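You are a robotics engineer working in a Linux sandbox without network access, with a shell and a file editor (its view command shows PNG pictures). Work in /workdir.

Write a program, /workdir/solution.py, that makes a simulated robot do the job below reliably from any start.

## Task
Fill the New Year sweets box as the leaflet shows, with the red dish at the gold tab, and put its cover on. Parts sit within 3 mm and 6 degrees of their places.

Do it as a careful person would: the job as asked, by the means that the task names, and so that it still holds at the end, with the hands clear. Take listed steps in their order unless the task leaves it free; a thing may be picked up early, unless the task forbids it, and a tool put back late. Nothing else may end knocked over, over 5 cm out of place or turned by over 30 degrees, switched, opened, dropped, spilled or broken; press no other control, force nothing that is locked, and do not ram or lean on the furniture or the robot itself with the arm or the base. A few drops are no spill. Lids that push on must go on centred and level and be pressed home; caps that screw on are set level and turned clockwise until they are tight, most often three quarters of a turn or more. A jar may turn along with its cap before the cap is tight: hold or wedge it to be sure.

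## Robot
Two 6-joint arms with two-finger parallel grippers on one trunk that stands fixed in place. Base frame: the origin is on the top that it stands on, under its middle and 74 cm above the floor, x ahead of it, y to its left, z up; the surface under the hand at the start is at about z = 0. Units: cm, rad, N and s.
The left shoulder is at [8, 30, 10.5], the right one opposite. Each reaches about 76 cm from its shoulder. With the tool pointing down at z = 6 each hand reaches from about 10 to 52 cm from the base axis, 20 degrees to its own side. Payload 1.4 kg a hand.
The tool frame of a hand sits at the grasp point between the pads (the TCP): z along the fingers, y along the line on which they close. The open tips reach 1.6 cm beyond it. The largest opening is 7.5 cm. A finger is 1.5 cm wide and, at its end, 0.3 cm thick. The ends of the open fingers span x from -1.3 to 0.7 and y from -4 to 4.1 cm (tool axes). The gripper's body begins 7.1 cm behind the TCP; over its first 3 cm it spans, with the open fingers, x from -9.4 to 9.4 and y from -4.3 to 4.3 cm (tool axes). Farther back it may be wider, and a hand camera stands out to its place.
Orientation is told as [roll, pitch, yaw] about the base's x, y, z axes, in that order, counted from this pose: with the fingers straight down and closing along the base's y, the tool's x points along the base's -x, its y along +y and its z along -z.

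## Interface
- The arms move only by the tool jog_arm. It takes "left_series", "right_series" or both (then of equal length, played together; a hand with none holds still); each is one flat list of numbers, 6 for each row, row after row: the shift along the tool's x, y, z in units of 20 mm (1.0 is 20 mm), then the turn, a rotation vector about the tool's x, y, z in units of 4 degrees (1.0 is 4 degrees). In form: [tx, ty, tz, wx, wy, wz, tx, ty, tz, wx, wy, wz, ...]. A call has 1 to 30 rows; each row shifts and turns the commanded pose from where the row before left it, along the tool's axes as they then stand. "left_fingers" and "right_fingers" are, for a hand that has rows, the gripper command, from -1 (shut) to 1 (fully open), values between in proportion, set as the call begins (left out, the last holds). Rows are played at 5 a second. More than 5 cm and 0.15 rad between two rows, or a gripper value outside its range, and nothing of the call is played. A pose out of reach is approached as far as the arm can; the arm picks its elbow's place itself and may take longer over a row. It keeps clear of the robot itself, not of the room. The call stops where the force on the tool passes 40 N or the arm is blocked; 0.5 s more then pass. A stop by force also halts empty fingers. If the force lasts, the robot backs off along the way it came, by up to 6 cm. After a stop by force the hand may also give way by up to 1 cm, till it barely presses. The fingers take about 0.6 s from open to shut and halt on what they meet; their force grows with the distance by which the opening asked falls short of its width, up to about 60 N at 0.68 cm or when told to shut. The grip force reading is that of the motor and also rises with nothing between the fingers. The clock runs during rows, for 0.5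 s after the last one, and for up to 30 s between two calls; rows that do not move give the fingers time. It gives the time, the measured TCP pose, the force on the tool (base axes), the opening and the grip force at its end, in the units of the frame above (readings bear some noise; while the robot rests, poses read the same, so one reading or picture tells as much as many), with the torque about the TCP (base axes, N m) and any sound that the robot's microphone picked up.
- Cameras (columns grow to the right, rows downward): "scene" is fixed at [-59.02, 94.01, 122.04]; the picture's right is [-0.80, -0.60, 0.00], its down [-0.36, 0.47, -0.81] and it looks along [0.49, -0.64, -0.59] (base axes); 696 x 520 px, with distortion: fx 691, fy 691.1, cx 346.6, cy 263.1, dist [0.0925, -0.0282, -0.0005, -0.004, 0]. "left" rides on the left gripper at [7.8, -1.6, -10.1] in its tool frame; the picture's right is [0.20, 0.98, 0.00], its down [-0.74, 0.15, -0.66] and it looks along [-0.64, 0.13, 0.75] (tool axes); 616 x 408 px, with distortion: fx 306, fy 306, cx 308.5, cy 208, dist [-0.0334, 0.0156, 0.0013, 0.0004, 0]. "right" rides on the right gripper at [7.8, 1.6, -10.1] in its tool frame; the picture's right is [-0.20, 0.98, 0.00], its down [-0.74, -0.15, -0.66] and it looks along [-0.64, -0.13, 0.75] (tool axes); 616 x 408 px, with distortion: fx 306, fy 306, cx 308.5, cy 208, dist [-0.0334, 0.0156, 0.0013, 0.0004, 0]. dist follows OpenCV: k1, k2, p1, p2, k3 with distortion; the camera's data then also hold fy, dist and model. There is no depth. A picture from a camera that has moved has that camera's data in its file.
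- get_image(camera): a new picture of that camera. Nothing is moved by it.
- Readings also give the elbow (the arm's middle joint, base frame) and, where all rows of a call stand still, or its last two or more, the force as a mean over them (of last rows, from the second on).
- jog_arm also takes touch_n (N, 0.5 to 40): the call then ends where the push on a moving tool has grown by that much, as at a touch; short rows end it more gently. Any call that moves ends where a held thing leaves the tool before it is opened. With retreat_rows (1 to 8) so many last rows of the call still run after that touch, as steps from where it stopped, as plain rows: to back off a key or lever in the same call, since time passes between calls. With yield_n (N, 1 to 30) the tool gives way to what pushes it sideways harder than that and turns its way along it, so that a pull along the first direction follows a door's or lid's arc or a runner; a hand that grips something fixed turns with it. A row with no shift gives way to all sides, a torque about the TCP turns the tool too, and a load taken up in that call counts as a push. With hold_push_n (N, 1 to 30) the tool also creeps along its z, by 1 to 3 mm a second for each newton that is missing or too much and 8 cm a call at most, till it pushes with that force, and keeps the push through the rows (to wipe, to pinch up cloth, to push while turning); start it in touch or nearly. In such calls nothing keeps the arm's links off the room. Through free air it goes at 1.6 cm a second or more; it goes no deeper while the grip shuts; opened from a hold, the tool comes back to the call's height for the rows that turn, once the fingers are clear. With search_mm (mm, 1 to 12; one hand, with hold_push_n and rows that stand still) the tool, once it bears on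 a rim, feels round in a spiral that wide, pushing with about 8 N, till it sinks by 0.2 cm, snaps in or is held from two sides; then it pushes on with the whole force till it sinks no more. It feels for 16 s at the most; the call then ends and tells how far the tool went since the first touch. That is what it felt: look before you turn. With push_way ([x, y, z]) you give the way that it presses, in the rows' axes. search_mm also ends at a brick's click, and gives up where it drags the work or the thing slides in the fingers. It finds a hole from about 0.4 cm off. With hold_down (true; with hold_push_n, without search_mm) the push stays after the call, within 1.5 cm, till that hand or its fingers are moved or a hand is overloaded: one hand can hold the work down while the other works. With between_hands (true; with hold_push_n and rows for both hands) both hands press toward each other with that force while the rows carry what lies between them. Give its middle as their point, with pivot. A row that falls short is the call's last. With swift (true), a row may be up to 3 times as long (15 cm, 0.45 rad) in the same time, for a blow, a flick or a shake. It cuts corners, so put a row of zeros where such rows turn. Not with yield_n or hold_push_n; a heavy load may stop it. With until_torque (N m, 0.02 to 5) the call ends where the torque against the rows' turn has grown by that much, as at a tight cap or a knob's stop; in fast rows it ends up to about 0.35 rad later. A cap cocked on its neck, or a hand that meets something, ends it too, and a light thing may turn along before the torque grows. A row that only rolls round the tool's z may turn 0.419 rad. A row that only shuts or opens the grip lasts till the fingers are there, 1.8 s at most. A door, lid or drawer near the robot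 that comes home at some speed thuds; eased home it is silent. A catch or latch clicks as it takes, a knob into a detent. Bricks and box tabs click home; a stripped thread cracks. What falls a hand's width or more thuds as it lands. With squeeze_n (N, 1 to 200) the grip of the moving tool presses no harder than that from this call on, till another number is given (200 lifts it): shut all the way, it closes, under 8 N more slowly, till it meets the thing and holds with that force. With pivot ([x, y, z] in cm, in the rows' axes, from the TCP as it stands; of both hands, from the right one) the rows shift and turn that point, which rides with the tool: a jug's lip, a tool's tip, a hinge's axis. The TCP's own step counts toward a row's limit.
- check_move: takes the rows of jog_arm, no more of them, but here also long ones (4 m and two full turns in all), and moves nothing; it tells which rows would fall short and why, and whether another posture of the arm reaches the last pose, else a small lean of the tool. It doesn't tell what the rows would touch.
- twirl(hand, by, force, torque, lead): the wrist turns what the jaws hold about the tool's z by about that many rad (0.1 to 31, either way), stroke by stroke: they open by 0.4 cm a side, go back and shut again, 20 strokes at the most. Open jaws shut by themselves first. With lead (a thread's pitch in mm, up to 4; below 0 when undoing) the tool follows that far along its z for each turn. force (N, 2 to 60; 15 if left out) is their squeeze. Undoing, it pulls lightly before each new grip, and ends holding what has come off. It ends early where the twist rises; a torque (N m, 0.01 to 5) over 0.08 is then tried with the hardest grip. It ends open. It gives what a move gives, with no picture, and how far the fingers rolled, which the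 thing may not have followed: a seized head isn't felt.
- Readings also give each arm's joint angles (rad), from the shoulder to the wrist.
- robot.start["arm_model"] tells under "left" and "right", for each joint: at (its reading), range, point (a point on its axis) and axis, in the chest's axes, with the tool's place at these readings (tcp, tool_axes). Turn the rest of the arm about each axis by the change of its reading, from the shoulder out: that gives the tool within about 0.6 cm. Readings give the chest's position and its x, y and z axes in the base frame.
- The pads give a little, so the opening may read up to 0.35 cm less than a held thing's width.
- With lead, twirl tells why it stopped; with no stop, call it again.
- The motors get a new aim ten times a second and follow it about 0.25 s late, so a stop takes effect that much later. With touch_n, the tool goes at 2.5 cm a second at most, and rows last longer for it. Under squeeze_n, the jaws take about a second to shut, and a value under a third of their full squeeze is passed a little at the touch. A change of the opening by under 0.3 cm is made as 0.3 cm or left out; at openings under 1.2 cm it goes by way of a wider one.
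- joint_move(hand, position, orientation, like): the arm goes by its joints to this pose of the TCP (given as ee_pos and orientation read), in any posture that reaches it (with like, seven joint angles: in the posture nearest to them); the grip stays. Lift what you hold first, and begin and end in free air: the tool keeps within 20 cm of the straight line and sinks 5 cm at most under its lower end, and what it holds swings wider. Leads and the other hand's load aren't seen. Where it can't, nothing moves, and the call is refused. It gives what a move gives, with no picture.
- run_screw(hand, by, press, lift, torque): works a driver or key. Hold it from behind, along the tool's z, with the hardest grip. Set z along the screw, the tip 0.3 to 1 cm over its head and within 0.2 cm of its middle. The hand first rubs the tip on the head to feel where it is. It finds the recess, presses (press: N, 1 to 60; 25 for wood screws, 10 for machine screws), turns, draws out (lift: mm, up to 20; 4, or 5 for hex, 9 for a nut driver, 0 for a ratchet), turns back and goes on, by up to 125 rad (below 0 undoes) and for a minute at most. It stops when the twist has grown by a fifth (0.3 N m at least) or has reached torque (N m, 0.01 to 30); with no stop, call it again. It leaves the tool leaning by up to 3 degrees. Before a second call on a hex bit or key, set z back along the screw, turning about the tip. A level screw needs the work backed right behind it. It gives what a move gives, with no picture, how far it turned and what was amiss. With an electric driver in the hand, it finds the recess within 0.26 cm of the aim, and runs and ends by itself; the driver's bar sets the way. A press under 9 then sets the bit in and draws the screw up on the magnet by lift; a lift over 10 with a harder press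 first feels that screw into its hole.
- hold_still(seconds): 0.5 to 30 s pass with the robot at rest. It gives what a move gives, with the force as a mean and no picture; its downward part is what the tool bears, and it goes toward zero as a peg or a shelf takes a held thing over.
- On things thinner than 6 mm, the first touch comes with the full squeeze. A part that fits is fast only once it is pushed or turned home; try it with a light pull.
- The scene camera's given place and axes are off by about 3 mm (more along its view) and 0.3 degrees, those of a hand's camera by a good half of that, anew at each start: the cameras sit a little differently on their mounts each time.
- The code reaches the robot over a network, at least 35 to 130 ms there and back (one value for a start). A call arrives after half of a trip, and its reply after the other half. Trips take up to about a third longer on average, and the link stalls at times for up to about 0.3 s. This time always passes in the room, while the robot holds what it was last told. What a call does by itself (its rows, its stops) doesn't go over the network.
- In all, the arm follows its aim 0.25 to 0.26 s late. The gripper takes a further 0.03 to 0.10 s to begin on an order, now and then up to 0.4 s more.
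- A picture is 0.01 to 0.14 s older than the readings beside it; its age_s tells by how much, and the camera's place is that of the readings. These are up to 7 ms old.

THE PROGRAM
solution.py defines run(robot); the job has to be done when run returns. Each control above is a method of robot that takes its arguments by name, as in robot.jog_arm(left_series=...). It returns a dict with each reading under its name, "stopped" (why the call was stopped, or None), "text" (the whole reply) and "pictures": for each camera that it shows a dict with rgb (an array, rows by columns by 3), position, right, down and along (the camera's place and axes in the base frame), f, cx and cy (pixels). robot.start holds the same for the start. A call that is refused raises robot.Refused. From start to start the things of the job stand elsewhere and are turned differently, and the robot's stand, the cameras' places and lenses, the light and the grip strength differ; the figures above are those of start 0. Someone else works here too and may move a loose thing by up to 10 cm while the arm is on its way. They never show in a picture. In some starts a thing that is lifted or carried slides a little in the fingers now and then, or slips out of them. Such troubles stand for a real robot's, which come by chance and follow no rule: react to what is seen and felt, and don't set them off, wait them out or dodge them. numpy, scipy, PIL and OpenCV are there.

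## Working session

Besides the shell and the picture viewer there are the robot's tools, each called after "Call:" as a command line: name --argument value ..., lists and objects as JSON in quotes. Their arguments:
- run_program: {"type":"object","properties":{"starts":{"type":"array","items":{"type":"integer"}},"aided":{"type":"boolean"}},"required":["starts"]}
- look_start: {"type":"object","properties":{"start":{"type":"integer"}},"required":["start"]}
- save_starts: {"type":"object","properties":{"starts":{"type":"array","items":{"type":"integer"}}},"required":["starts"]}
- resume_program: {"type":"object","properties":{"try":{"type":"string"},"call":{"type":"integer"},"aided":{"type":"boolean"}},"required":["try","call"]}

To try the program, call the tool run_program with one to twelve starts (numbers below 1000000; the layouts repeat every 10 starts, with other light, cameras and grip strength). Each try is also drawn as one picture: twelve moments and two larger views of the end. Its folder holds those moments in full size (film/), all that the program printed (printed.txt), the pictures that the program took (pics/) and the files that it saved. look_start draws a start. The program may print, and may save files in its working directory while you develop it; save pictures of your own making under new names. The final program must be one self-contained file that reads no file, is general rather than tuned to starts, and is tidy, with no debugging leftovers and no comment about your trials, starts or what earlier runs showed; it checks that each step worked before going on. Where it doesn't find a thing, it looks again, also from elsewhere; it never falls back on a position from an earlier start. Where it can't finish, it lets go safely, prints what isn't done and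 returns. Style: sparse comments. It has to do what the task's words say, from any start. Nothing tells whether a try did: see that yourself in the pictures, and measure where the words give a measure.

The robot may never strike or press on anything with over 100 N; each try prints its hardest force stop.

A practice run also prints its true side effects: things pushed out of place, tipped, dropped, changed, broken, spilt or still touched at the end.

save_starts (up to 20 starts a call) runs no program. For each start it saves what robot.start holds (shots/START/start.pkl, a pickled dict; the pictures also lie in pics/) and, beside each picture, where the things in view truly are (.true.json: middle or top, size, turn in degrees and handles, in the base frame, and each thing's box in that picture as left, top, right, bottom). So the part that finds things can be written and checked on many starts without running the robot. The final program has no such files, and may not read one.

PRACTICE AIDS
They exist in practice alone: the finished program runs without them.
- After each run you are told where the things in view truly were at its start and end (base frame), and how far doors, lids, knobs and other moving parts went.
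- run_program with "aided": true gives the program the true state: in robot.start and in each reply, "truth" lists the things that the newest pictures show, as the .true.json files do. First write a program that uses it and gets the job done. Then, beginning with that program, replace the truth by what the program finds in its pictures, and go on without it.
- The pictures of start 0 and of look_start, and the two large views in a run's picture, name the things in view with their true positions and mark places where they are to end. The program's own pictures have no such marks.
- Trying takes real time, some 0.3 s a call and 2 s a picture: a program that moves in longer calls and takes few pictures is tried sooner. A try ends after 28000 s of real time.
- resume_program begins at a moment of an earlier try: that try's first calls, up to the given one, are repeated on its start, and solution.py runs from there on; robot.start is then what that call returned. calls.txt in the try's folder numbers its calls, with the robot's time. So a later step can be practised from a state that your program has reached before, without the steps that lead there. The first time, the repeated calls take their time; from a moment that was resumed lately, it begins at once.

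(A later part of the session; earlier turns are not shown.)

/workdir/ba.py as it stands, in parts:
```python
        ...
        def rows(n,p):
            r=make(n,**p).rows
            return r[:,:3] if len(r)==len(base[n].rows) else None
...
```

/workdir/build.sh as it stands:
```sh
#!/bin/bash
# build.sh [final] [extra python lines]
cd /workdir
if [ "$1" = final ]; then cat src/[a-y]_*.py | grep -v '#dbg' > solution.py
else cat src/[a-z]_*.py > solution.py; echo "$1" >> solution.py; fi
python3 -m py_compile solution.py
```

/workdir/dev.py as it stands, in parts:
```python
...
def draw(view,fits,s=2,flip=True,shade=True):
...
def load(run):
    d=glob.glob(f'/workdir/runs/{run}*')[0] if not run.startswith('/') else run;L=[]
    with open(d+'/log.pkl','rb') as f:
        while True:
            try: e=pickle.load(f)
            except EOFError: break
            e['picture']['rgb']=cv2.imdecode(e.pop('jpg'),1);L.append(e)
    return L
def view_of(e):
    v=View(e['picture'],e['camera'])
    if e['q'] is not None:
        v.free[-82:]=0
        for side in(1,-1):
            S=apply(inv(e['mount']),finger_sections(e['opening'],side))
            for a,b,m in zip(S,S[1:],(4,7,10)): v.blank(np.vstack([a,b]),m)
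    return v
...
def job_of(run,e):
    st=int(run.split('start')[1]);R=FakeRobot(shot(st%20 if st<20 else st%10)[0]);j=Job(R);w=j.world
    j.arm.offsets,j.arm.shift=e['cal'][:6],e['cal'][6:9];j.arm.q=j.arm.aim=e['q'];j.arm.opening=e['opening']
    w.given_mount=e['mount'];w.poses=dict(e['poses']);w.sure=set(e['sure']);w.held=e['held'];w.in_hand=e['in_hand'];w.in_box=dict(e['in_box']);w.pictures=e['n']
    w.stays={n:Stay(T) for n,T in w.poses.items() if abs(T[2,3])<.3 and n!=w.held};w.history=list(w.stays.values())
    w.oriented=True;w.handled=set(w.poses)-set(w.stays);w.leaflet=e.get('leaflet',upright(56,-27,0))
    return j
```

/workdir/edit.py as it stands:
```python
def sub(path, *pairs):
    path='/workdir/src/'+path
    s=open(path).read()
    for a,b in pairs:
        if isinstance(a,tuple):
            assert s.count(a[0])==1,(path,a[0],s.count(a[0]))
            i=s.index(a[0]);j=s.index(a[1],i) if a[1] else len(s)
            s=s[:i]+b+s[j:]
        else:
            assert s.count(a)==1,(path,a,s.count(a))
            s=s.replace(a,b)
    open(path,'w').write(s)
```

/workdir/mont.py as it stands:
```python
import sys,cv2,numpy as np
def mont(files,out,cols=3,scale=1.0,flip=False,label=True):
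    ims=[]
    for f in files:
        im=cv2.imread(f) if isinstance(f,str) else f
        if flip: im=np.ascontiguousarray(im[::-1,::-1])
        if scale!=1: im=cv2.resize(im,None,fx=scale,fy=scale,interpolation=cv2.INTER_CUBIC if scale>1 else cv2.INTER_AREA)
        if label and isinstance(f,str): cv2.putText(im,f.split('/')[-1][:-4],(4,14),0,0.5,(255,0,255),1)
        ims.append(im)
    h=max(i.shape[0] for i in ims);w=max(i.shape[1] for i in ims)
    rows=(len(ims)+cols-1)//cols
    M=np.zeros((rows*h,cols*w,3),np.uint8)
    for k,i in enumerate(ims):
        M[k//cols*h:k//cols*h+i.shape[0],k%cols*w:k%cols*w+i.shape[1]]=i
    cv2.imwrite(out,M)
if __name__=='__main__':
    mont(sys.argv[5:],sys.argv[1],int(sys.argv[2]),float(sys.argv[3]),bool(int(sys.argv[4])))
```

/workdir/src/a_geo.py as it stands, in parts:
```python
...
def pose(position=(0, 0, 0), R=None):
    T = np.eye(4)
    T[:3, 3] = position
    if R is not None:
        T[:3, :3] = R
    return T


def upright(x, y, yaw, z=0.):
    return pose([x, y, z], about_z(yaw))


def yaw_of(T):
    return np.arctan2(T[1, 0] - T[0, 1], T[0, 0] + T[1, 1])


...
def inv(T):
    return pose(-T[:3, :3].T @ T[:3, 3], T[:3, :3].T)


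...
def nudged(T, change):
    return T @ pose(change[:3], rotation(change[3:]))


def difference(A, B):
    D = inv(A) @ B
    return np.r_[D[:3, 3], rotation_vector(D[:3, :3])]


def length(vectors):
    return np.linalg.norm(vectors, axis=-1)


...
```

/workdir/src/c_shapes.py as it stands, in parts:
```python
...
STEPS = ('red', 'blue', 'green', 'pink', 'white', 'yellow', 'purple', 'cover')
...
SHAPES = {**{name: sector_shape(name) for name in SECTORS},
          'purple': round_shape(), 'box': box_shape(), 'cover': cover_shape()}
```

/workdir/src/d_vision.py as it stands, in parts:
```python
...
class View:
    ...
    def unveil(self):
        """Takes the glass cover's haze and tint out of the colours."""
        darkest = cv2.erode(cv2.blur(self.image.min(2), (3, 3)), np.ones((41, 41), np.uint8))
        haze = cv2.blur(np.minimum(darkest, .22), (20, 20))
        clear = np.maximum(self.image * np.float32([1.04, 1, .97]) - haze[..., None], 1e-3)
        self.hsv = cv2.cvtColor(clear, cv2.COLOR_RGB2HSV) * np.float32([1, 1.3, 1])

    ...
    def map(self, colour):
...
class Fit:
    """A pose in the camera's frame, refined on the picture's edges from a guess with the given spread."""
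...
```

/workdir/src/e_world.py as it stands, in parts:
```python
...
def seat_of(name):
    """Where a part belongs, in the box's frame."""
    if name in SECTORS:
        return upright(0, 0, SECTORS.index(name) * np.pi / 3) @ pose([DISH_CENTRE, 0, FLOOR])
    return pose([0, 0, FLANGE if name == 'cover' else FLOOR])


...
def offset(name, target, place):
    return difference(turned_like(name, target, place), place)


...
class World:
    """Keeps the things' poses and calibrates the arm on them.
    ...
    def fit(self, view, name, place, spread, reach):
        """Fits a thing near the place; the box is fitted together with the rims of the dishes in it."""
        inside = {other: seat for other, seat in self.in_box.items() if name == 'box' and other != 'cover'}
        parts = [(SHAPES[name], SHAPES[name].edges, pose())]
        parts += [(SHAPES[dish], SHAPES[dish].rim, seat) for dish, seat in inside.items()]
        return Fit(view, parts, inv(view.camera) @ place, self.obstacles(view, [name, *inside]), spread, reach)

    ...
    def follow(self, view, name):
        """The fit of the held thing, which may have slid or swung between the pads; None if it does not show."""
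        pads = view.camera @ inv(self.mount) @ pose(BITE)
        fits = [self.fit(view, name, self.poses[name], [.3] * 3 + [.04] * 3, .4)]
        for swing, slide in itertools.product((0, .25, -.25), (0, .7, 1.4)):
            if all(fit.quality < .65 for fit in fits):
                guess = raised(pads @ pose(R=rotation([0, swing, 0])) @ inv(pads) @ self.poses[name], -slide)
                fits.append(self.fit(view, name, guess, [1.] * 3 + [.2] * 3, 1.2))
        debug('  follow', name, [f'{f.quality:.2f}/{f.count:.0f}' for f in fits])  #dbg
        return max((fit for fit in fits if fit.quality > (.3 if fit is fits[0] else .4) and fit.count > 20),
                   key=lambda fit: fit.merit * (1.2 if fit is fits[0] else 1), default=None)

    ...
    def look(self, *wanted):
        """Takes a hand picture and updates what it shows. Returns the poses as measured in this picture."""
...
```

```bash
cd /workdir && cat > t28.py <<'E'
from dev import *
import os
def debug(*a): pass
run='040_start614571';L=load(run)
e=L[29];j=job_of(run,e);w=j.world;w.handled|={'red','blue'};w.inserted={'red','blue'}
w.given_mount=e['mount']@inv(nudged(np.eye(4),e['cal'][9:]));w.mount_error=e['cal'][9:]
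w.calibrate=lambda:None
d='runs/039_start614571/pics/'
class R:
    def get_image(s,camera): 
        p=json.load(open(d+f'{s.n:03d}_right.json'));p['rgb']=cv2.imread(d+f'{s.n:03d}_right.png')[...,::-1].copy();return {'pictures':{'right':p}}
w.robot=R();keep={}
def log_view(view,q,fits,w): keep[w.robot.n]=(view,fits)
ns=[n for n in range(136,215) if os.path.exists(d+f'{n:03d}_right.png')]
for n in ns:
    w.robot.n=n;seen=w.look('box');f=keep[n][1]
    if 'box' in seen and 'green' in seen:
        m=offset('green',seen['box']@seat_of('green'),seen['green']);g=difference(L[29]['in_hand'],w.in_hand)
        print(n,m[:3]*10,np.degrees(m[3:]),'| hand',g[:3]*10,np.degrees(g[3:]),'| box',seen['box'][:3,3],*[f'{k}:{x.quality:.2f}/{x.count:.0f}' for k,x in f.items() if k in('box','green')])
    else: print(n,list(seen))
ims=[draw(keep[n][0],[keep[n][1][k] for k in('box','green') if k in keep[n][1]],s=1.5) for n in (157,161,182,199)]
cv2.imwrite('/tmp/a.png',np.vstack([np.hstack(ims[:2]),np.hstack(ims[2:])]))
E
python3 t28.py
```

```text
  follow green ['0.76/81']Traceback (most recent call last):
  File "/workdir/t28.py", line 16, in <module>
    w.robot.n=n;seen=w.look('box');f=keep[n][1]
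                                     ~~~~^^^
KeyError: 136
```

View /tmp/a.png

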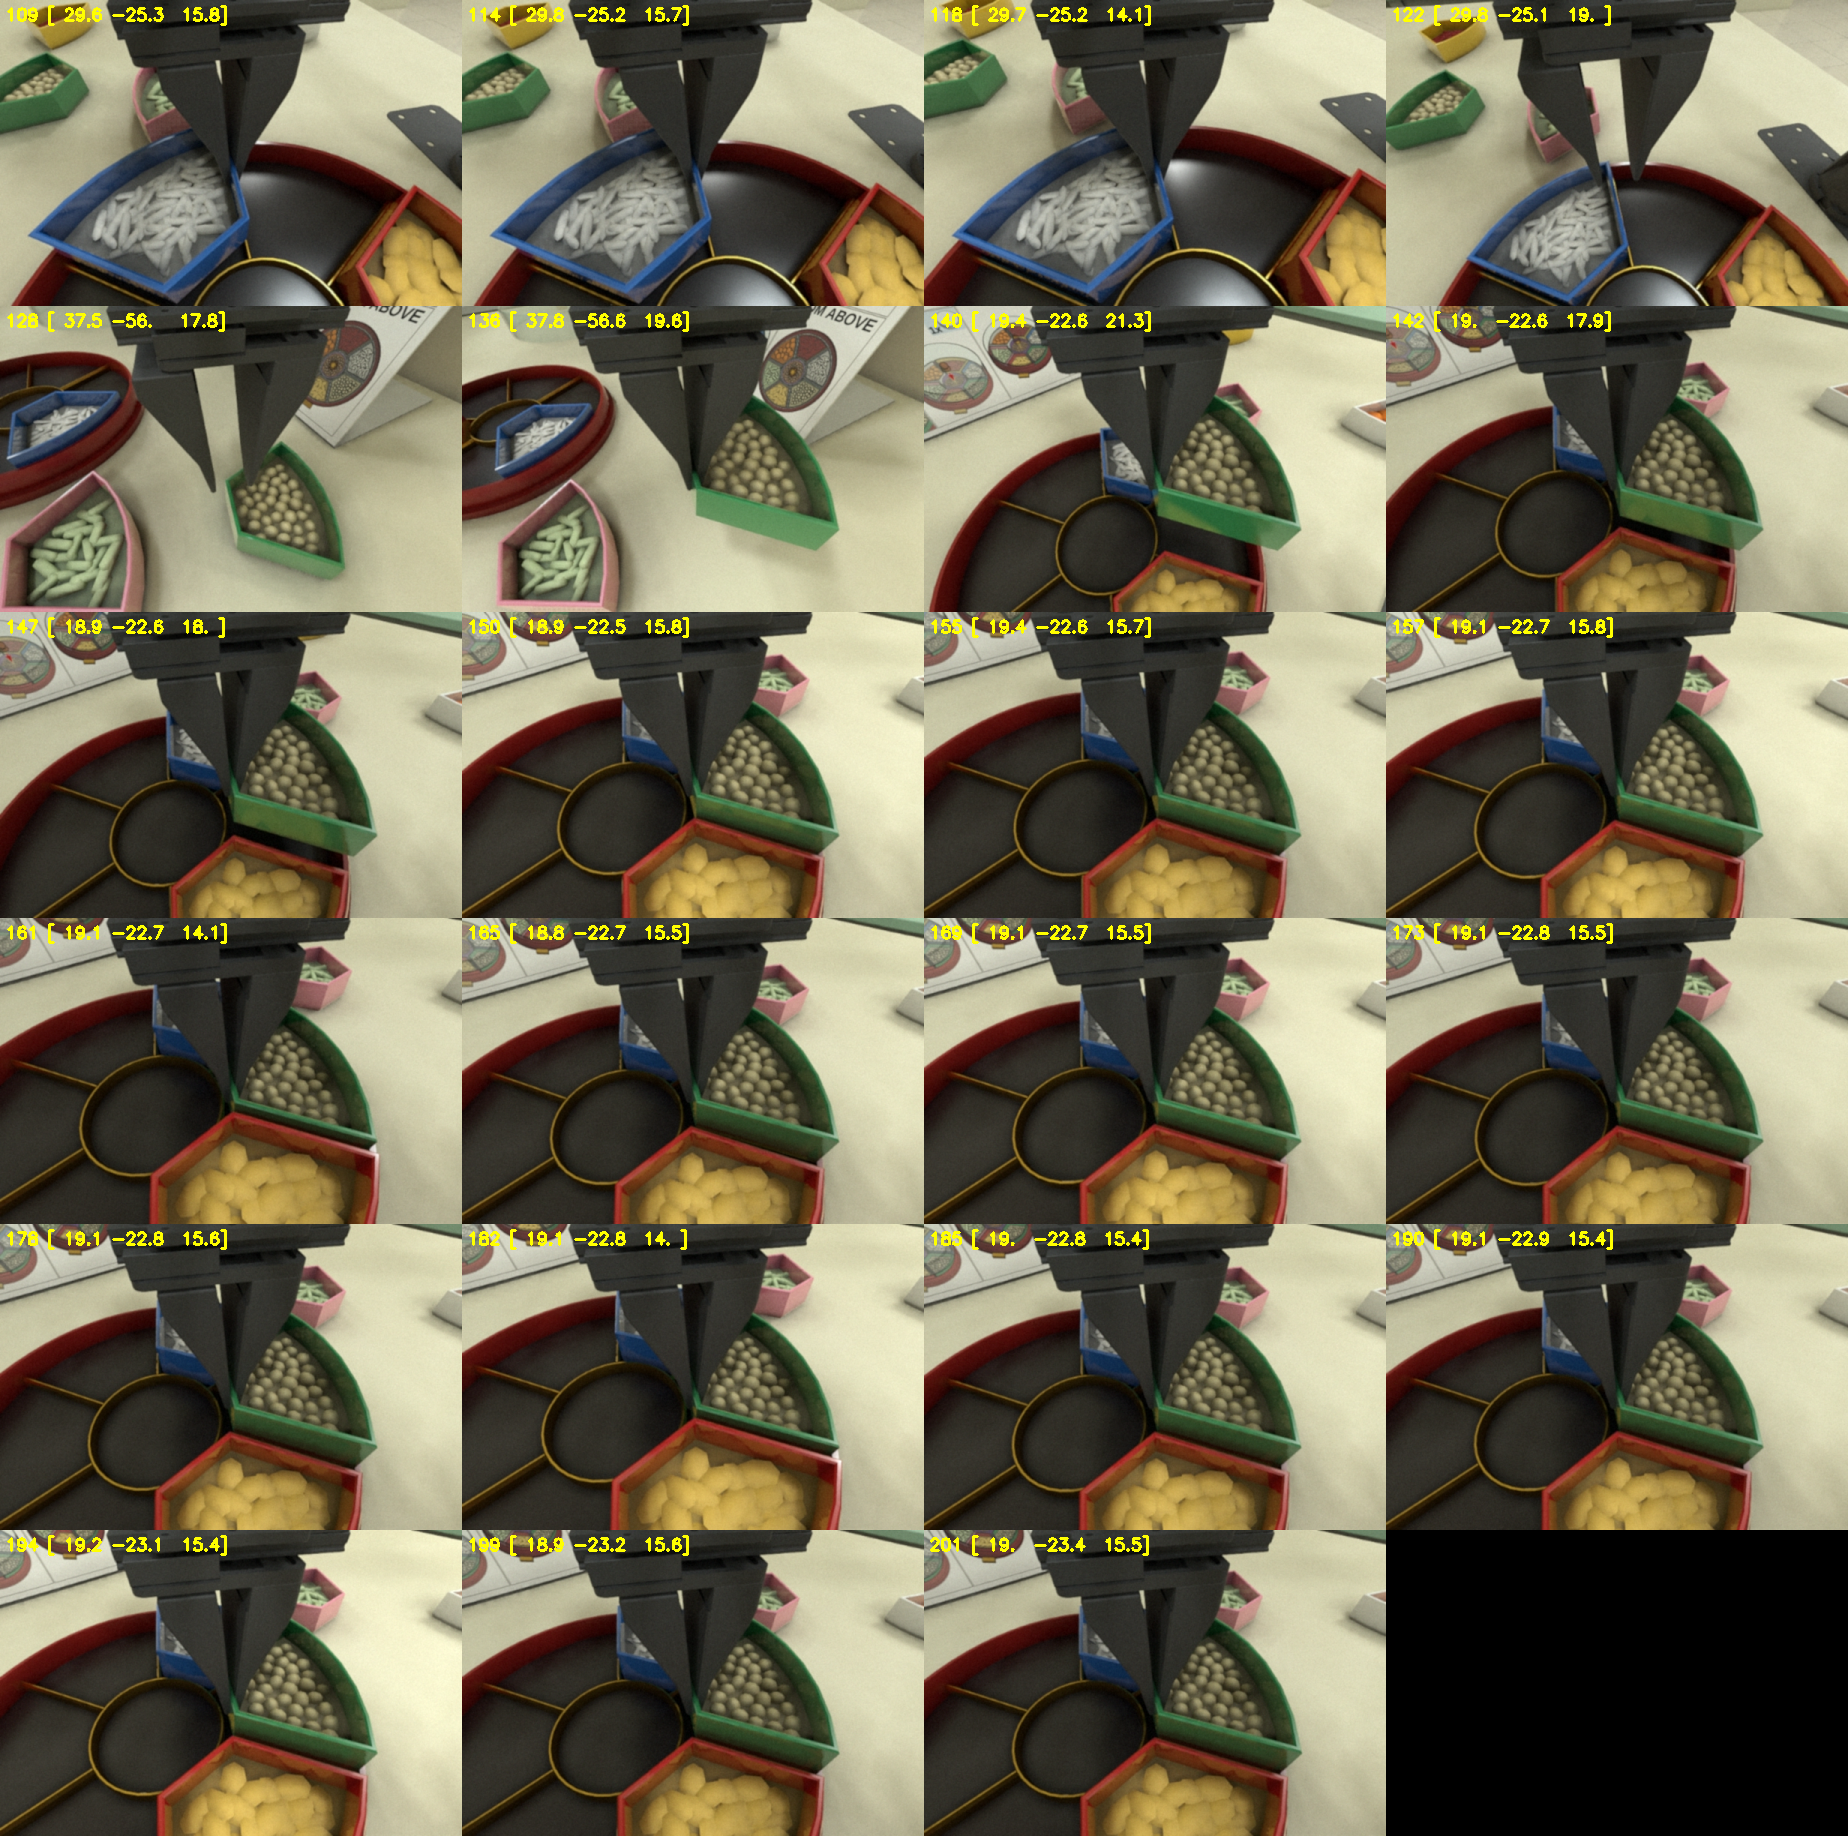

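```bash
cd /workdir && sed -i 's/^def debug(\*a): pass/import dev;dev.debug=lambda *a:None/; s/^ns=\[/dev.log_view=log_view\nns=[/' t28.py && python3 t28.py
```

```text
136 [ 46.72 280.27  53.03] [ -1.81   2.19 102.84] | hand [ 0.03  0.24 -0.05] [-0.12  0.1   0.03] | box [ 27.19 -23.66  -0.04] green:0.76/81 box:0.71/217
140 [-4.7   2.54 70.27] [-0.39  1.17 -0.2 ] | hand [-0.49 -0.08  0.33] [-0.46  0.14  0.06] | box [ 27.11 -23.54  -0.03] green:0.68/73 box:0.84/217
142 [-1.8  -0.89 36.71] [-0.84  0.02  0.29] | hand [-0.88 -0.37  0.77] [-0.7   0.13 -0.15] | box [ 27.07 -23.62   0.03] green:0.64/68 box:0.85/196
147 [-1.22 -0.43 38.68] [0.26 0.47 0.02] | hand [-0.98 -0.35  0.84] [-0.6   0.28 -0.04] | box [ 27.09 -23.61   0.04] green:0.57/61 box:0.83/196
150 [-1.94 -1.57 18.8 ] [0.52 0.74 0.47] | hand [-2.28 -0.38  2.43] [0.2  0.92 0.48] | box [ 27.07 -23.6    0.05] green:0.69/62 box:0.82/175
155 [-1.73 -1.14 16.95] [-1.13 -0.51 -0.21] | hand [-2.99 -0.88  3.19] [-0.21  0.82  0.37] | box [ 27.   -23.65   0.06] green:0.73/65 box:0.82/164
157 [-0.18 -0.83 19.03] [-0.22 -0.2  -0.17] | hand [-3.38 -1.14  3.63] [-0.4   0.69  0.31] | box [ 27.02 -23.63   0.11] green:0.68/61 box:0.79/173
161 [-2.02 -0.91  2.66] [-1.12 -0.07 -0.88] | hand [-3.33 -1.59  3.52] [-1.16  0.26 -0.21] | box [ 27.02 -23.63   0.03] green:0.67/55 box:0.82/155
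165 [-1.27  0.81 18.72] [1.17 0.02 0.76] | hand [-3.95 -1.33  4.34] [-0.33  0.76  0.36] | box [ 27.03 -23.63   0.08] green:0.64/58 box:0.82/169
169 [-1.81 -1.22 17.91] [-0.06  0.28 -0.09] | hand [-4.03 -1.25  4.47] [-0.1   0.95  0.59] | box [ 27.02 -23.7   -0.  ] green:0.70/62 box:0.79/166
173 [-1.84 -0.63 18.14] [-0.28  0.33 -0.38] | hand [-4.03 -1.34  4.48] [-0.28  0.83  0.46] | box [ 27.01 -23.73  -0.03] green:0.69/61 box:0.81/170
178 [-1.12 -0.66 18.82] [-0.23 -0.19  0.03] | hand [-3.86 -1.28  4.25] [-0.28  0.81  0.42] | box [ 27.04 -23.76  -0.01] green:0.68/61 box:0.78/165
182 [-2.68 -0.26  3.61] [0.17 0.4  0.03] | hand [-3.98 -1.35  4.4 ] [-0.29  0.8   0.48] | box [ 27.   -23.84  -0.02] green:0.68/57 box:0.81/153
185 [-1.52  0.05 18.26] [ 0.54  0.07 -0.08] | hand [-3.9  -1.24  4.29] [-0.19  0.89  0.53] | box [ 27.   -23.86  -0.01] green:0.66/59 box:0.77/164
190 [-1.59 -0.15 17.47] [ 0.1   0.04 -0.01] | hand [-3.71 -1.13  4.22] [-0.1   0.82  0.56] | box [ 26.94 -23.9   -0.04] green:0.69/61 box:0.78/163
194 [-2.13 -0.48 15.8 ] [-0.28  0.14 -0.09] | hand [-3.56 -1.01  4.15] [0.05 0.82 0.65] | box [ 26.9  -24.15  -0.06] green:0.71/64 box:0.80/164
199 [ 0.03 -0.96 20.11] [-0.34 -0.74 -0.09] | hand [-3.57 -1.12  4.09] [-0.06  0.83  0.52] | box [ 26.84 -24.41  -0.14] green:0.66/60 box:0.72/158
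201 [-0.71 -0.78 18.64] [ 0.2  -0.77 -0.5 ] | hand [-3.18 -1.06  4.64] [0.21 0.07 0.54] | box [ 26.9  -24.47  -0.08] green:0.67/60 box:0.79/169
206 [-0.6  -0.86 19.2 ] [-0.46 -0.19 -0.28] | hand [-3.21 -1.29  4.48] [-0.23 -0.08  0.21] | box [ 26.88 -24.46  -0.05] green:0.65/59 box:0.82/175
208 [-0.8  -0.83 19.08] [-0.03 -0.57 -0.12] | hand [-3.37 -1.3   4.9 ] [-0.02 -0.12  0.3 ] | box [ 26.88 -24.47  -0.05] green:0.68/61 box:0.80/170
210 [-0.39 -0.5  17.76] [ 0.09 -1.88 -0.49] | hand [-2.31 -1.3   5.59] [ 0.09 -1.91 -0.09] | box [ 26.88 -24.51  -0.11] green:0.72/64 box:0.81/169
```

```bash
cd /workdir && cat >> t28.py <<'E'
ims=[]
for n in (140,147,157,182):
    v,f=keep[n];im=draw(v,[f['green']],s=3.5,shade=False);ims.append(im[380:1120,1020:1860])
cv2.imwrite('/tmp/a.png',np.vstack([np.hstack(ims[:2]),np.hstack(ims[2:])]))
E
python3 t28.py >/dev/null
```

```text
(no output)
```

View /tmp/a.png

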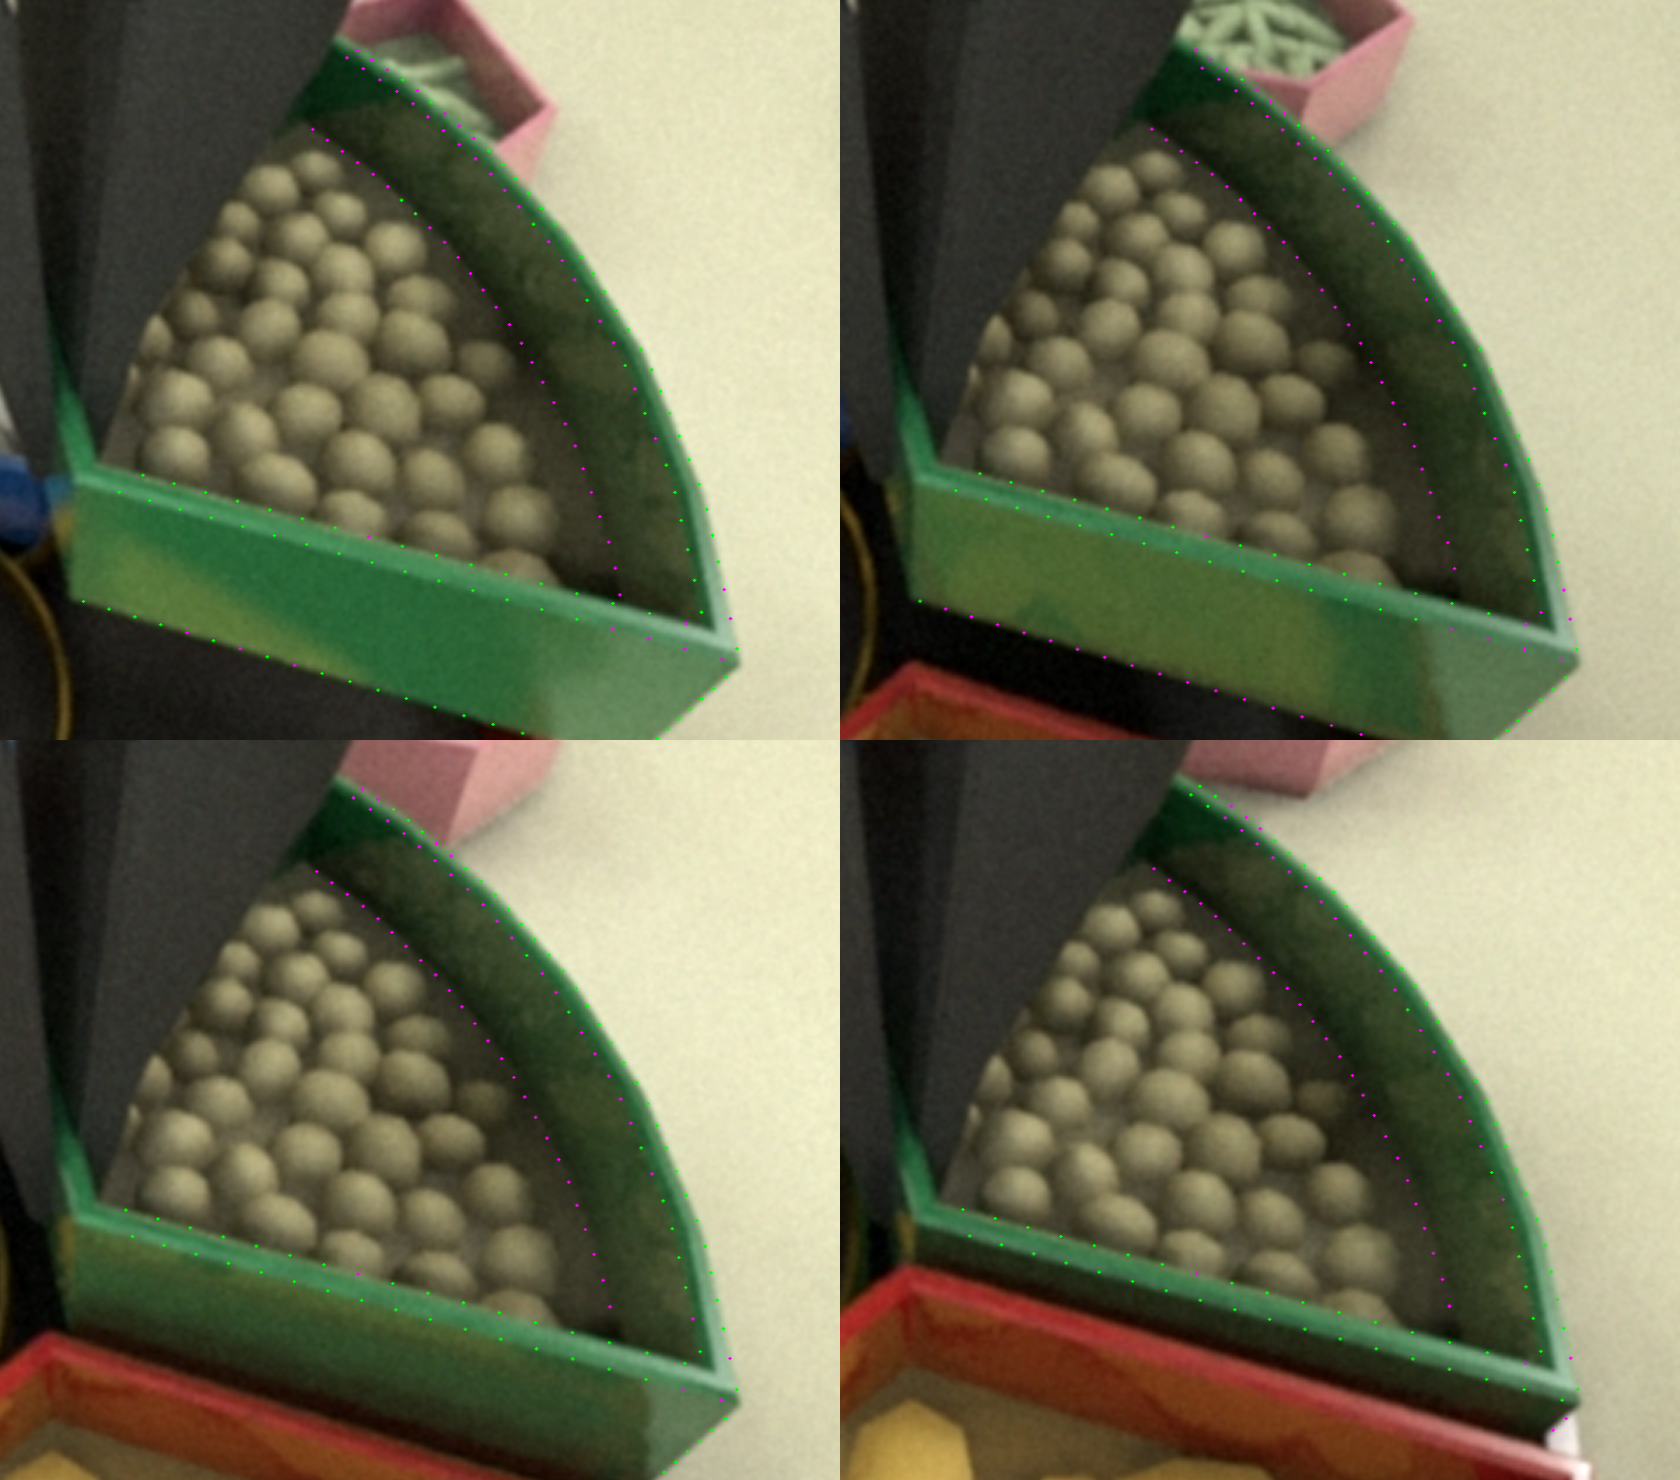

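```bash
cd /workdir && nproc && cat > t29.py <<'E'
import os;os.environ['OMP_NUM_THREADS']=os.environ['OPENBLAS_NUM_THREADS']='1'
from dev import *
import dev;dev.debug=lambda *a:None
from multiprocessing import Pool
cv2.setNumThreads(1)
VAR=[None,(.03,.004,.85),(.05,.006,.85),(.02,.003,.85),(.03,.004,.7),(.03,.01,.85)]
def one(run):
    L=load(run);out=[];i=0
    while i<len(L):
        name=L[i].get('held')
        if not name or name not in L[i]['fits']: i+=1;continue
        k=i
        while k+1<len(L) and L[k+1].get('held')==name: k+=1
        nxt=L[k+1] if k+1<len(L) else {}
        if name in nxt.get('in_box',{}) and name in nxt['fits'] and 'box' in nxt['fits'] and 'box' in L[k]['fits'] and all(name in L[t]['fits'] for t in range(i,k+1)):
            def miss(e,P):
                B=e['camera']@e['fits']['box'][0]
                B=upright(*B[:2,3],yaw_of(B),B[2,3]) if 0 else B
                return offset(name,B@seat_of(name),e['camera']@P)
            ref=miss(nxt,nxt['fits'][name][0]);rows=[]
            if np.hypot(*ref[:2])<.6:
                views=[view_of(L[t]) for t in range(i+1,k+1)]
                if name=='cover': [v.unveil() for v in views]
                for var in VAR:
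                    P=L[i]['fits'][name][0];loose_n=0
                    for t,v in zip(range(i+1,k+1),views):
                        e=L[t];others=[(SHAPES[o],inv(v.camera)@T) for o,T in e['poses'].items() if o!=name and o in e['sure']]
                        parts=[(SHAPES[name],SHAPES[name].edges,pose())]
                        f=Fit(v,parts,P,others,[.3]*3+[.04]*3,.4)
                        if f.quality<e['fits'][name][1]-.12: P=e['fits'][name][0];loose_n+=1;continue
                        if var:
                            g=Fit(v,parts,P,others,[var[0]]*3+[var[1]]*3,.2)
                            if g.merit>var[2]*f.merit: f=g
                            else: loose_n+=1
                        P=f.pose
                    rows.append(np.r_[miss(L[k],P),loose_n])
                out.append((run,name,k-i,ref,np.array(rows)))
        i=k+1
    return out
runs=[os.path.basename(os.path.dirname(p)) for p in sorted(glob.glob('runs/03[4-8]*/log.pkl')+glob.glob('runs/040*/log.pkl'))]
with Pool(os.cpu_count()) as p: res=sum(p.map(one,runs),[])
pickle.dump(res,open('tmp/t29.pkl','wb'))
for name in STEPS:
    R=[r for r in res if r[1]==name];ref=np.array([r[3] for r in R]);M=np.array([r[4] for r in R])
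    print(name,len(R))
    for j,var in enumerate(VAR):
        d=length(M[:,j,:2]-ref[:,:2])*10;z=M[:,j,2]*10
        print(f'   {str(var):22} dxy rms {np.sqrt((d**2).mean()):.2f} max {d.max():.1f} | z mean {z.mean():.2f} sd {z.std():.2f} max {np.abs(z).max():.1f} | loose {M[:,j,6].mean():.2f}')
E
time python3 t29.py
```

```text
2
red 44
   None                   dxy rms 29.61 max 196.2 | z mean 3.32 sd 10.94 max 75.0 | loose 0.05
   (0.03, 0.004, 0.85)    dxy rms 29.59 max 196.2 | z mean 3.09 sd 10.98 max 75.0 | loose 0.32
   (0.05, 0.006, 0.85)    dxy rms 29.60 max 196.2 | z mean 3.14 sd 10.97 max 75.0 | loose 0.23
   (0.02, 0.003, 0.85)    dxy rms 29.59 max 196.2 | z mean 3.04 sd 10.99 max 75.0 | loose 0.34
   (0.03, 0.004, 0.7)     dxy rms 29.59 max 196.2 | z mean 2.97 sd 11.00 max 75.0 | loose 0.20
   (0.03, 0.01, 0.85)     dxy rms 29.59 max 196.2 | z mean 3.02 sd 10.99 max 75.0 | loose 0.25
blue 43
   None                   dxy rms 0.59 max 1.3 | z mean 1.09 sd 0.60 max 2.2 | loose 0.00
   (0.03, 0.004, 0.85)    dxy rms 0.60 max 1.6 | z mean 0.71 sd 0.53 max 2.1 | loose 0.16
   (0.05, 0.006, 0.85)    dxy rms 0.56 max 1.6 | z mean 0.79 sd 0.52 max 2.1 | loose 0.09
   (0.02, 0.003, 0.85)    dxy rms 0.61 max 1.6 | z mean 0.68 sd 0.54 max 2.1 | loose 0.16
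   (0.03, 0.004, 0.7)     dxy rms 0.59 max 1.6 | z mean 0.71 sd 0.53 max 2.1 | loose 0.12
   (0.03, 0.01, 0.85)     dxy rms 0.58 max 1.6 | z mean 0.70 sd 0.53 max 2.1 | loose 0.14
green 44
   None                   dxy rms 34.03 max 225.6 | z mean 2.72 sd 9.48 max 64.7 | loose 0.02
   (0.03, 0.004, 0.85)    dxy rms 34.01 max 225.6 | z mean 1.78 sd 9.63 max 64.7 | loose 0.18
   (0.05, 0.006, 0.85)    dxy rms 34.01 max 225.6 | z mean 1.82 sd 9.62 max 64.7 | loose 0.11
   (0.02, 0.003, 0.85)    dxy rms 34.01 max 225.6 | z mean 1.67 sd 9.65 max 64.7 | loose 0.14
   (0.03, 0.004, 0.7)     dxy rms 34.01 max 225.6 | z mean 1.71 sd 9.64 max 64.7 | loose 0.11
   (0.03, 0.01, 0.85)     dxy rms 34.01 max 225.6 | z mean 1.73 sd 9.63 max 64.7 | loose 0.16
pink 43
   None                   dxy rms 29.96 max 196.4 | z mean 1.60 sd 8.64 max 57.4 | loose 0.05
   (0.03, 0.004, 0.85)    dxy rms 29.96 max 196.4 | z mean 1.41 sd 8.66 max 57.4 | loose 0.16
   (0.05, 0.006, 0.85)    dxy rms 29.96 max 196.4 | z mean 1.45 sd 8.65 max 57.4 | loose 0.16
   (0.02, 0.003, 0.85)    dxy rms 29.96 max 196.4 | z mean 1.38 sd 8.66 max 57.4 | loose 0.16
   (0.03, 0.004, 0.7)     dxy rms 29.96 max 196.4 | z mean 1.41 sd 8.66 max 57.4 | loose 0.16
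   (0.03, 0.01, 0.85)     dxy rms 29.96 max 196.4 | z mean 1.40 sd 8.66 max 57.4 | loose 0.16
white 44
   None                   dxy rms 0.95 max 3.0 | z mean 0.46 sd 0.68 max 2.5 | loose 0.02
   (0.03, 0.004, 0.85)    dxy rms 0.63 max 2.5 | z mean 0.12 sd 0.51 max 1.3 | loose 0.27
   (0.05, 0.006, 0.85)    dxy rms 0.64 max 2.6 | z mean 0.16 sd 0.50 max 1.3 | loose 0.16
   (0.02, 0.003, 0.85)    dxy rms 0.62 max 2.4 | z mean 0.08 sd 0.51 max 1.2 | loose 0.30
   (0.03, 0.004, 0.7)     dxy rms 0.60 max 2.5 | z mean 0.10 sd 0.49 max 1.1 | loose 0.16
   (0.03, 0.01, 0.85)     dxy rms 0.64 max 2.6 | z mean 0.10 sd 0.52 max 1.3 | loose 0.20
yellow 44
   None                   dxy rms 36.50 max 242.0 | z mean 2.03 sd 7.74 max 52.4 | loose 0.00
   (0.03, 0.004, 0.85)    dxy rms 36.50 max 242.0 | z mean 1.34 sd 7.81 max 52.4 | loose 0.20
   (0.05, 0.006, 0.85)    dxy rms 36.49 max 242.0 | z mean 1.52 sd 7.78 max 52.4 | loose 0.20
   (0.02, 0.003, 0.85)    dxy rms 36.50 max 242.0 | z mean 1.30 sd 7.82 max 52.4 | loose 0.25
   (0.03, 0.004, 0.7)     dxy rms 36.50 max 242.0 | z mean 1.34 sd 7.81 max 52.4 | loose 0.20
   (0.03, 0.01, 0.85)     dxy rms 36.50 max 242.0 | z mean 1.32 sd 7.81 max 52.4 | loose 0.20
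purple 44
   None                   dxy rms 8.27 max 54.5 | z mean 2.02 sd 9.08 max 61.6 | loose 0.00
   (0.03, 0.004, 0.85)    dxy rms 8.27 max 54.5 | z mean 2.01 sd 9.09 max 61.6 | loose 0.09
   (0.05, 0.006, 0.85)    dxy rms 8.27 max 54.5 | z mean 2.02 sd 9.08 max 61.6 | loose 0.09
   (0.02, 0.003, 0.85)    dxy rms 8.27 max 54.5 | z mean 2.00 sd 9.09 max 61.6 | loose 0.09
   (0.03, 0.004, 0.7)     dxy rms 8.27 max 54.5 | z mean 2.01 sd 9.09 max 61.6 | loose 0.09
   (0.03, 0.01, 0.85)     dxy rms 8.27 max 54.5 | z mean 2.01 sd 9.09 max 61.6 | loose 0.09
cover 45
   None                   dxy rms 1.23 max 2.8 | z mean 0.16 sd 0.66 max 1.7 | loose 0.02
   (0.03, 0.004, 0.85)    dxy rms 1.25 max 2.7 | z mean 0.17 sd 0.63 max 1.4 | loose 0.40
   (0.05, 0.006, 0.85)    dxy rms 1.26 max 2.8 | z mean 0.15 sd 0.63 max 1.4 | loose 0.29
   (0.02, 0.003, 0.85)    dxy rms 1.29 max 2.7 | z mean 0.16 sd 0.61 max 1.4 | loose 0.44
   (0.03, 0.004, 0.7)     dxy rms 1.36 max 2.7 | z mean 0.16 sd 0.67 max 1.6 | loose 0.22
   (0.03, 0.01, 0.85)     dxy rms 1.33 max 2.7 | z mean 0.20 sd 0.65 max 1.6 | loose 0.33
real	3m13.972s
user	5m53.147s
sys	0m2.026s
```

```bash
cd /workdir && cat > t30.py <<'E'
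from dev import *
res=pickle.load(open('tmp/t29.pkl','rb'));VAR=[None,(.03,.004,.85),(.05,.006,.85),(.02,.003,.85),(.03,.004,.7),(.03,.01,.85)]
res=[r for r in res if abs(r[4][0,2])<1]
for name in STEPS[:-1]:
    R=[r for r in res if r[1]==name];ref=np.array([r[3] for r in R]);M=np.array([r[4] for r in R])
    for j in (0,1,3):
        d=length(M[:,j,:2]-ref[:,:2])*10;z=M[:,j,2]*10
        print(f'{name:7}{len(R)} {str(VAR[j]):22} dxy rms {np.sqrt((d**2).mean()):.2f} max {d.max():.1f} | z mean {z.mean():.2f} sd {z.std():.2f} max {np.abs(z).max():.1f}')
E
python3 t30.py
```

```text
red    43 None                   dxy rms 1.18 max 2.6 | z mean 1.66 sd 0.64 max 3.2
red    43 (0.03, 0.004, 0.85)    dxy rms 0.84 max 2.4 | z mean 1.41 sd 0.61 max 3.1
red    43 (0.02, 0.003, 0.85)    dxy rms 0.81 max 2.3 | z mean 1.36 sd 0.62 max 3.1
blue   43 None                   dxy rms 0.59 max 1.3 | z mean 1.09 sd 0.60 max 2.2
blue   43 (0.03, 0.004, 0.85)    dxy rms 0.60 max 1.6 | z mean 0.71 sd 0.53 max 2.1
blue   43 (0.02, 0.003, 0.85)    dxy rms 0.61 max 1.6 | z mean 0.68 sd 0.54 max 2.1
green  43 None                   dxy rms 1.18 max 2.1 | z mean 1.28 sd 0.67 max 3.6
green  43 (0.03, 0.004, 0.85)    dxy rms 0.49 max 1.4 | z mean 0.31 sd 0.82 max 3.1
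green  43 (0.02, 0.003, 0.85)    dxy rms 0.49 max 1.4 | z mean 0.20 sd 0.80 max 3.0
pink   42 None                   dxy rms 0.82 max 1.7 | z mean 0.27 sd 0.59 max 1.4
pink   42 (0.03, 0.004, 0.85)    dxy rms 0.69 max 1.7 | z mean 0.08 sd 0.48 max 1.4
pink   42 (0.02, 0.003, 0.85)    dxy rms 0.68 max 1.7 | z mean 0.04 sd 0.47 max 1.3
white  44 None                   dxy rms 0.95 max 3.0 | z mean 0.46 sd 0.68 max 2.5
white  44 (0.03, 0.004, 0.85)    dxy rms 0.63 max 2.5 | z mean 0.12 sd 0.51 max 1.3
white  44 (0.02, 0.003, 0.85)    dxy rms 0.62 max 2.4 | z mean 0.08 sd 0.51 max 1.2
yellow 43 None                   dxy rms 1.18 max 2.7 | z mean 0.86 sd 0.99 max 2.6
yellow 43 (0.03, 0.004, 0.85)    dxy rms 0.83 max 3.4 | z mean 0.15 sd 0.64 max 2.1
yellow 43 (0.02, 0.003, 0.85)    dxy rms 0.91 max 3.5 | z mean 0.11 sd 0.74 max 2.1
purple 43 None                   dxy rms 0.96 max 1.9 | z mean 0.64 sd 0.30 max 2.0
purple 43 (0.03, 0.004, 0.85)    dxy rms 0.95 max 1.9 | z mean 0.63 sd 0.30 max 2.0
purple 43 (0.02, 0.003, 0.85)    dxy rms 0.95 max 1.9 | z mean 0.61 sd 0.30 max 2.0
```

```bash
cd /workdir && python3 - <<'E'
from edit import sub
sub('e_world.py',
 ('''        fits = [self.fit(view, name, self.poses[name], [.3] * 3 + [.04] * 3, .4)]
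''','''        firm = self.fit(view, name, self.poses[name], [.03] * 3 + [.004] * 3, .2)
        slid = self.fit(view, name, self.poses[name], [.3] * 3 + [.04] * 3, .4)
        fits = [firm if firm.merit > .85 * slid.merit else slid]
'''))
E
sed -i 's/range(136,215)/range(136,222)/' t28.py; python3 t28.py | cut -c1-170; ls runs/039_start614571/pics | grep 'right.png' | sed -n '50,64p' | tr '\n' ' '
```

```text
136 [ 46.75 280.23  53.1 ] [ -1.76   2.16 102.83] | hand [-0.01  0.21  0.02] [-0.11  0.05  0.02] | box [ 27.19 -23.66  -0.04] green:0.77/83 box:0.71/217
140 [-4.33  2.75 69.91] [-0.17  1.14 -0.22] | hand [-0.11  0.15 -0.03] [-0.24  0.11  0.05] | box [ 27.11 -23.54  -0.03] green:0.69/74 box:0.83/217
142 [-1.05 -0.39 35.87] [-0.45  0.05  0.46] | hand [-0.13  0.13 -0.05] [-0.31  0.16  0.01] | box [ 27.07 -23.62   0.03] green:0.64/69 box:0.84/195
147 [-0.39  0.04 37.74] [0.5  0.41 0.05] | hand [-0.15  0.09 -0.07] [-0.36  0.21 -0.01] | box [ 27.09 -23.61   0.04] green:0.61/66 box:0.83/196
150 [ 0.2  -1.1  16.42] [-0.01  0.01 -0.08] | hand [-0.16  0.13 -0.02] [-0.32  0.2  -0.05] | box [ 27.08 -23.6    0.04] green:0.66/60 box:0.82/175
155 [ 1.14 -0.03 13.56] [-1.19 -1.1  -0.64] | hand [-0.18  0.13 -0.  ] [-0.32  0.21 -0.08] | box [ 26.98 -23.65   0.08] green:0.68/62 box:0.81/163
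157 [ 3.07  0.41 15.46] [-0.16 -0.69 -0.55] | hand [-0.19  0.11  0.01] [-0.34  0.2  -0.08] | box [ 27.02 -23.64   0.11] green:0.67/62 box:0.79/173
161 [ 1.13  0.79 -0.8 ] [-0.28 -0.17 -0.77] | hand [-0.22  0.16  0.03] [-0.33  0.17 -0.1 ] | box [ 27.02 -23.63   0.03] green:0.66/56 box:0.81/154
165 [ 2.51  2.41 14.52] [ 1.2  -0.57  0.3 ] | hand [-0.21  0.12  0.05] [-0.31  0.16 -0.09] | box [ 27.03 -23.63   0.08] green:0.61/57 box:0.82/169
169 [ 0.61  0.07 15.26] [0.6  0.28 0.01] | hand [-1.66  0.07  1.79] [0.57 0.96 0.69] | box [ 27.02 -23.7   -0.  ] green:0.71/63 box:0.79/166
173 [ 0.56  0.75 15.52] [ 0.59  0.45 -0.17] | hand [-1.66  0.07  1.83] [0.59 0.96 0.67] | box [ 27.01 -23.73  -0.03] green:0.73/66 box:0.79/169
178 [ 1.11  0.68 16.43] [ 0.65 -0.04  0.29] | hand [-1.69  0.07  1.83] [0.59 0.96 0.67] | box [ 27.04 -23.76  -0.01] green:0.69/63 box:0.78/166
182 [-0.38  1.19  1.07] [1.03 0.56 0.25] | hand [-1.7   0.09  1.83] [0.57 0.96 0.69] | box [ 27.   -23.84  -0.02] green:0.69/58 box:0.81/153
185 [ 0.73  1.37 15.88] [1.32 0.12 0.1 ] | hand [-1.7   0.08  1.85] [0.59 0.95 0.7 ] | box [ 27.   -23.86  -0.01] green:0.68/61 box:0.77/165
190 [ 0.5   1.06 15.21] [0.82 0.14 0.15] | hand [-1.66  0.09  1.94] [0.62 0.92 0.72] | box [ 26.94 -23.9   -0.04] green:0.70/63 box:0.78/164
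194 [-0.16  0.57 13.65] [0.31 0.2  0.01] | hand [-1.64  0.07  1.98] [0.64 0.88 0.75] | box [ 26.9  -24.15  -0.06] green:0.71/64 box:0.80/165
199 [ 1.39 -0.07 16.78] [ 0.78 -0.65 -0.23] | hand [-1.67  0.04  1.97] [0.66 0.88 0.73] | box [ 26.77 -24.44  -0.02] green:0.65/59 box:0.76/161
201 [ 1.    0.76 15.56] [ 0.93 -0.05 -0.18] | hand [-1.31 -0.04  2.31] [0.77 0.7  0.75] | box [ 26.84 -24.47  -0.01] green:0.71/64 box:0.81/172
206 [ 1.07  1.01 16.19] [0.78 0.57 0.29] | hand [-1.36  0.01  2.36] [0.86 0.58 0.71] | box [ 26.82 -24.45   0.02] green:0.67/61 box:0.81/170
208 [ 1.11  1.09 15.73] [1.13 0.11 0.36] | hand [-1.29  0.04  2.5 ] [0.95 0.43 0.7 ] | box [ 26.82 -24.47   0.03] green:0.71/64 box:0.81/172
210 [ 0.82  1.15 15.35] [ 1.1  -1.47 -0.02] | hand [-0.91 -0.23  4.05] [ 0.95 -1.62  0.29] | box [ 26.82 -24.51  -0.04] green:0.70/63 box:0.85/175
215 [ 0.89  0.63 17.15] [ 0.94  0.26 -0.02] | hand [-0.83 -0.26  4.19] [ 1.08 -1.75  0.24] | box [ 26.86 -24.54  -0.08] green:0.65/59 box:0.83/177
219 [-0.76  0.54  2.07] [ 0.14 -0.22  0.05] | hand [-1.45 -0.28  3.64] [ 1.11 -1.68  0.17] | box [ 26.53 -24.88  -0.1 ] green:0.67/57 box:0.76/145
220 [-0.74  0.91  1.49] [ 0.17 -0.04  0.1 ] | hand [-1.49 -0.31  3.56] [ 1.05 -1.58  0.17] | box [ 26.5  -24.86  -0.06] green:0.67/56 box:0.79/149
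219_right.png 220_right.png 226_right.png 231_right.png 234_right.png 238_right.png 241_right.png 246_right.png 251_right.png 259_right.png 263_right.png 268_right.png 271_right.png 275_right.png 278_right.png 
```

```bash
cd /workdir && ./build.sh
```

```text
(no output)
```

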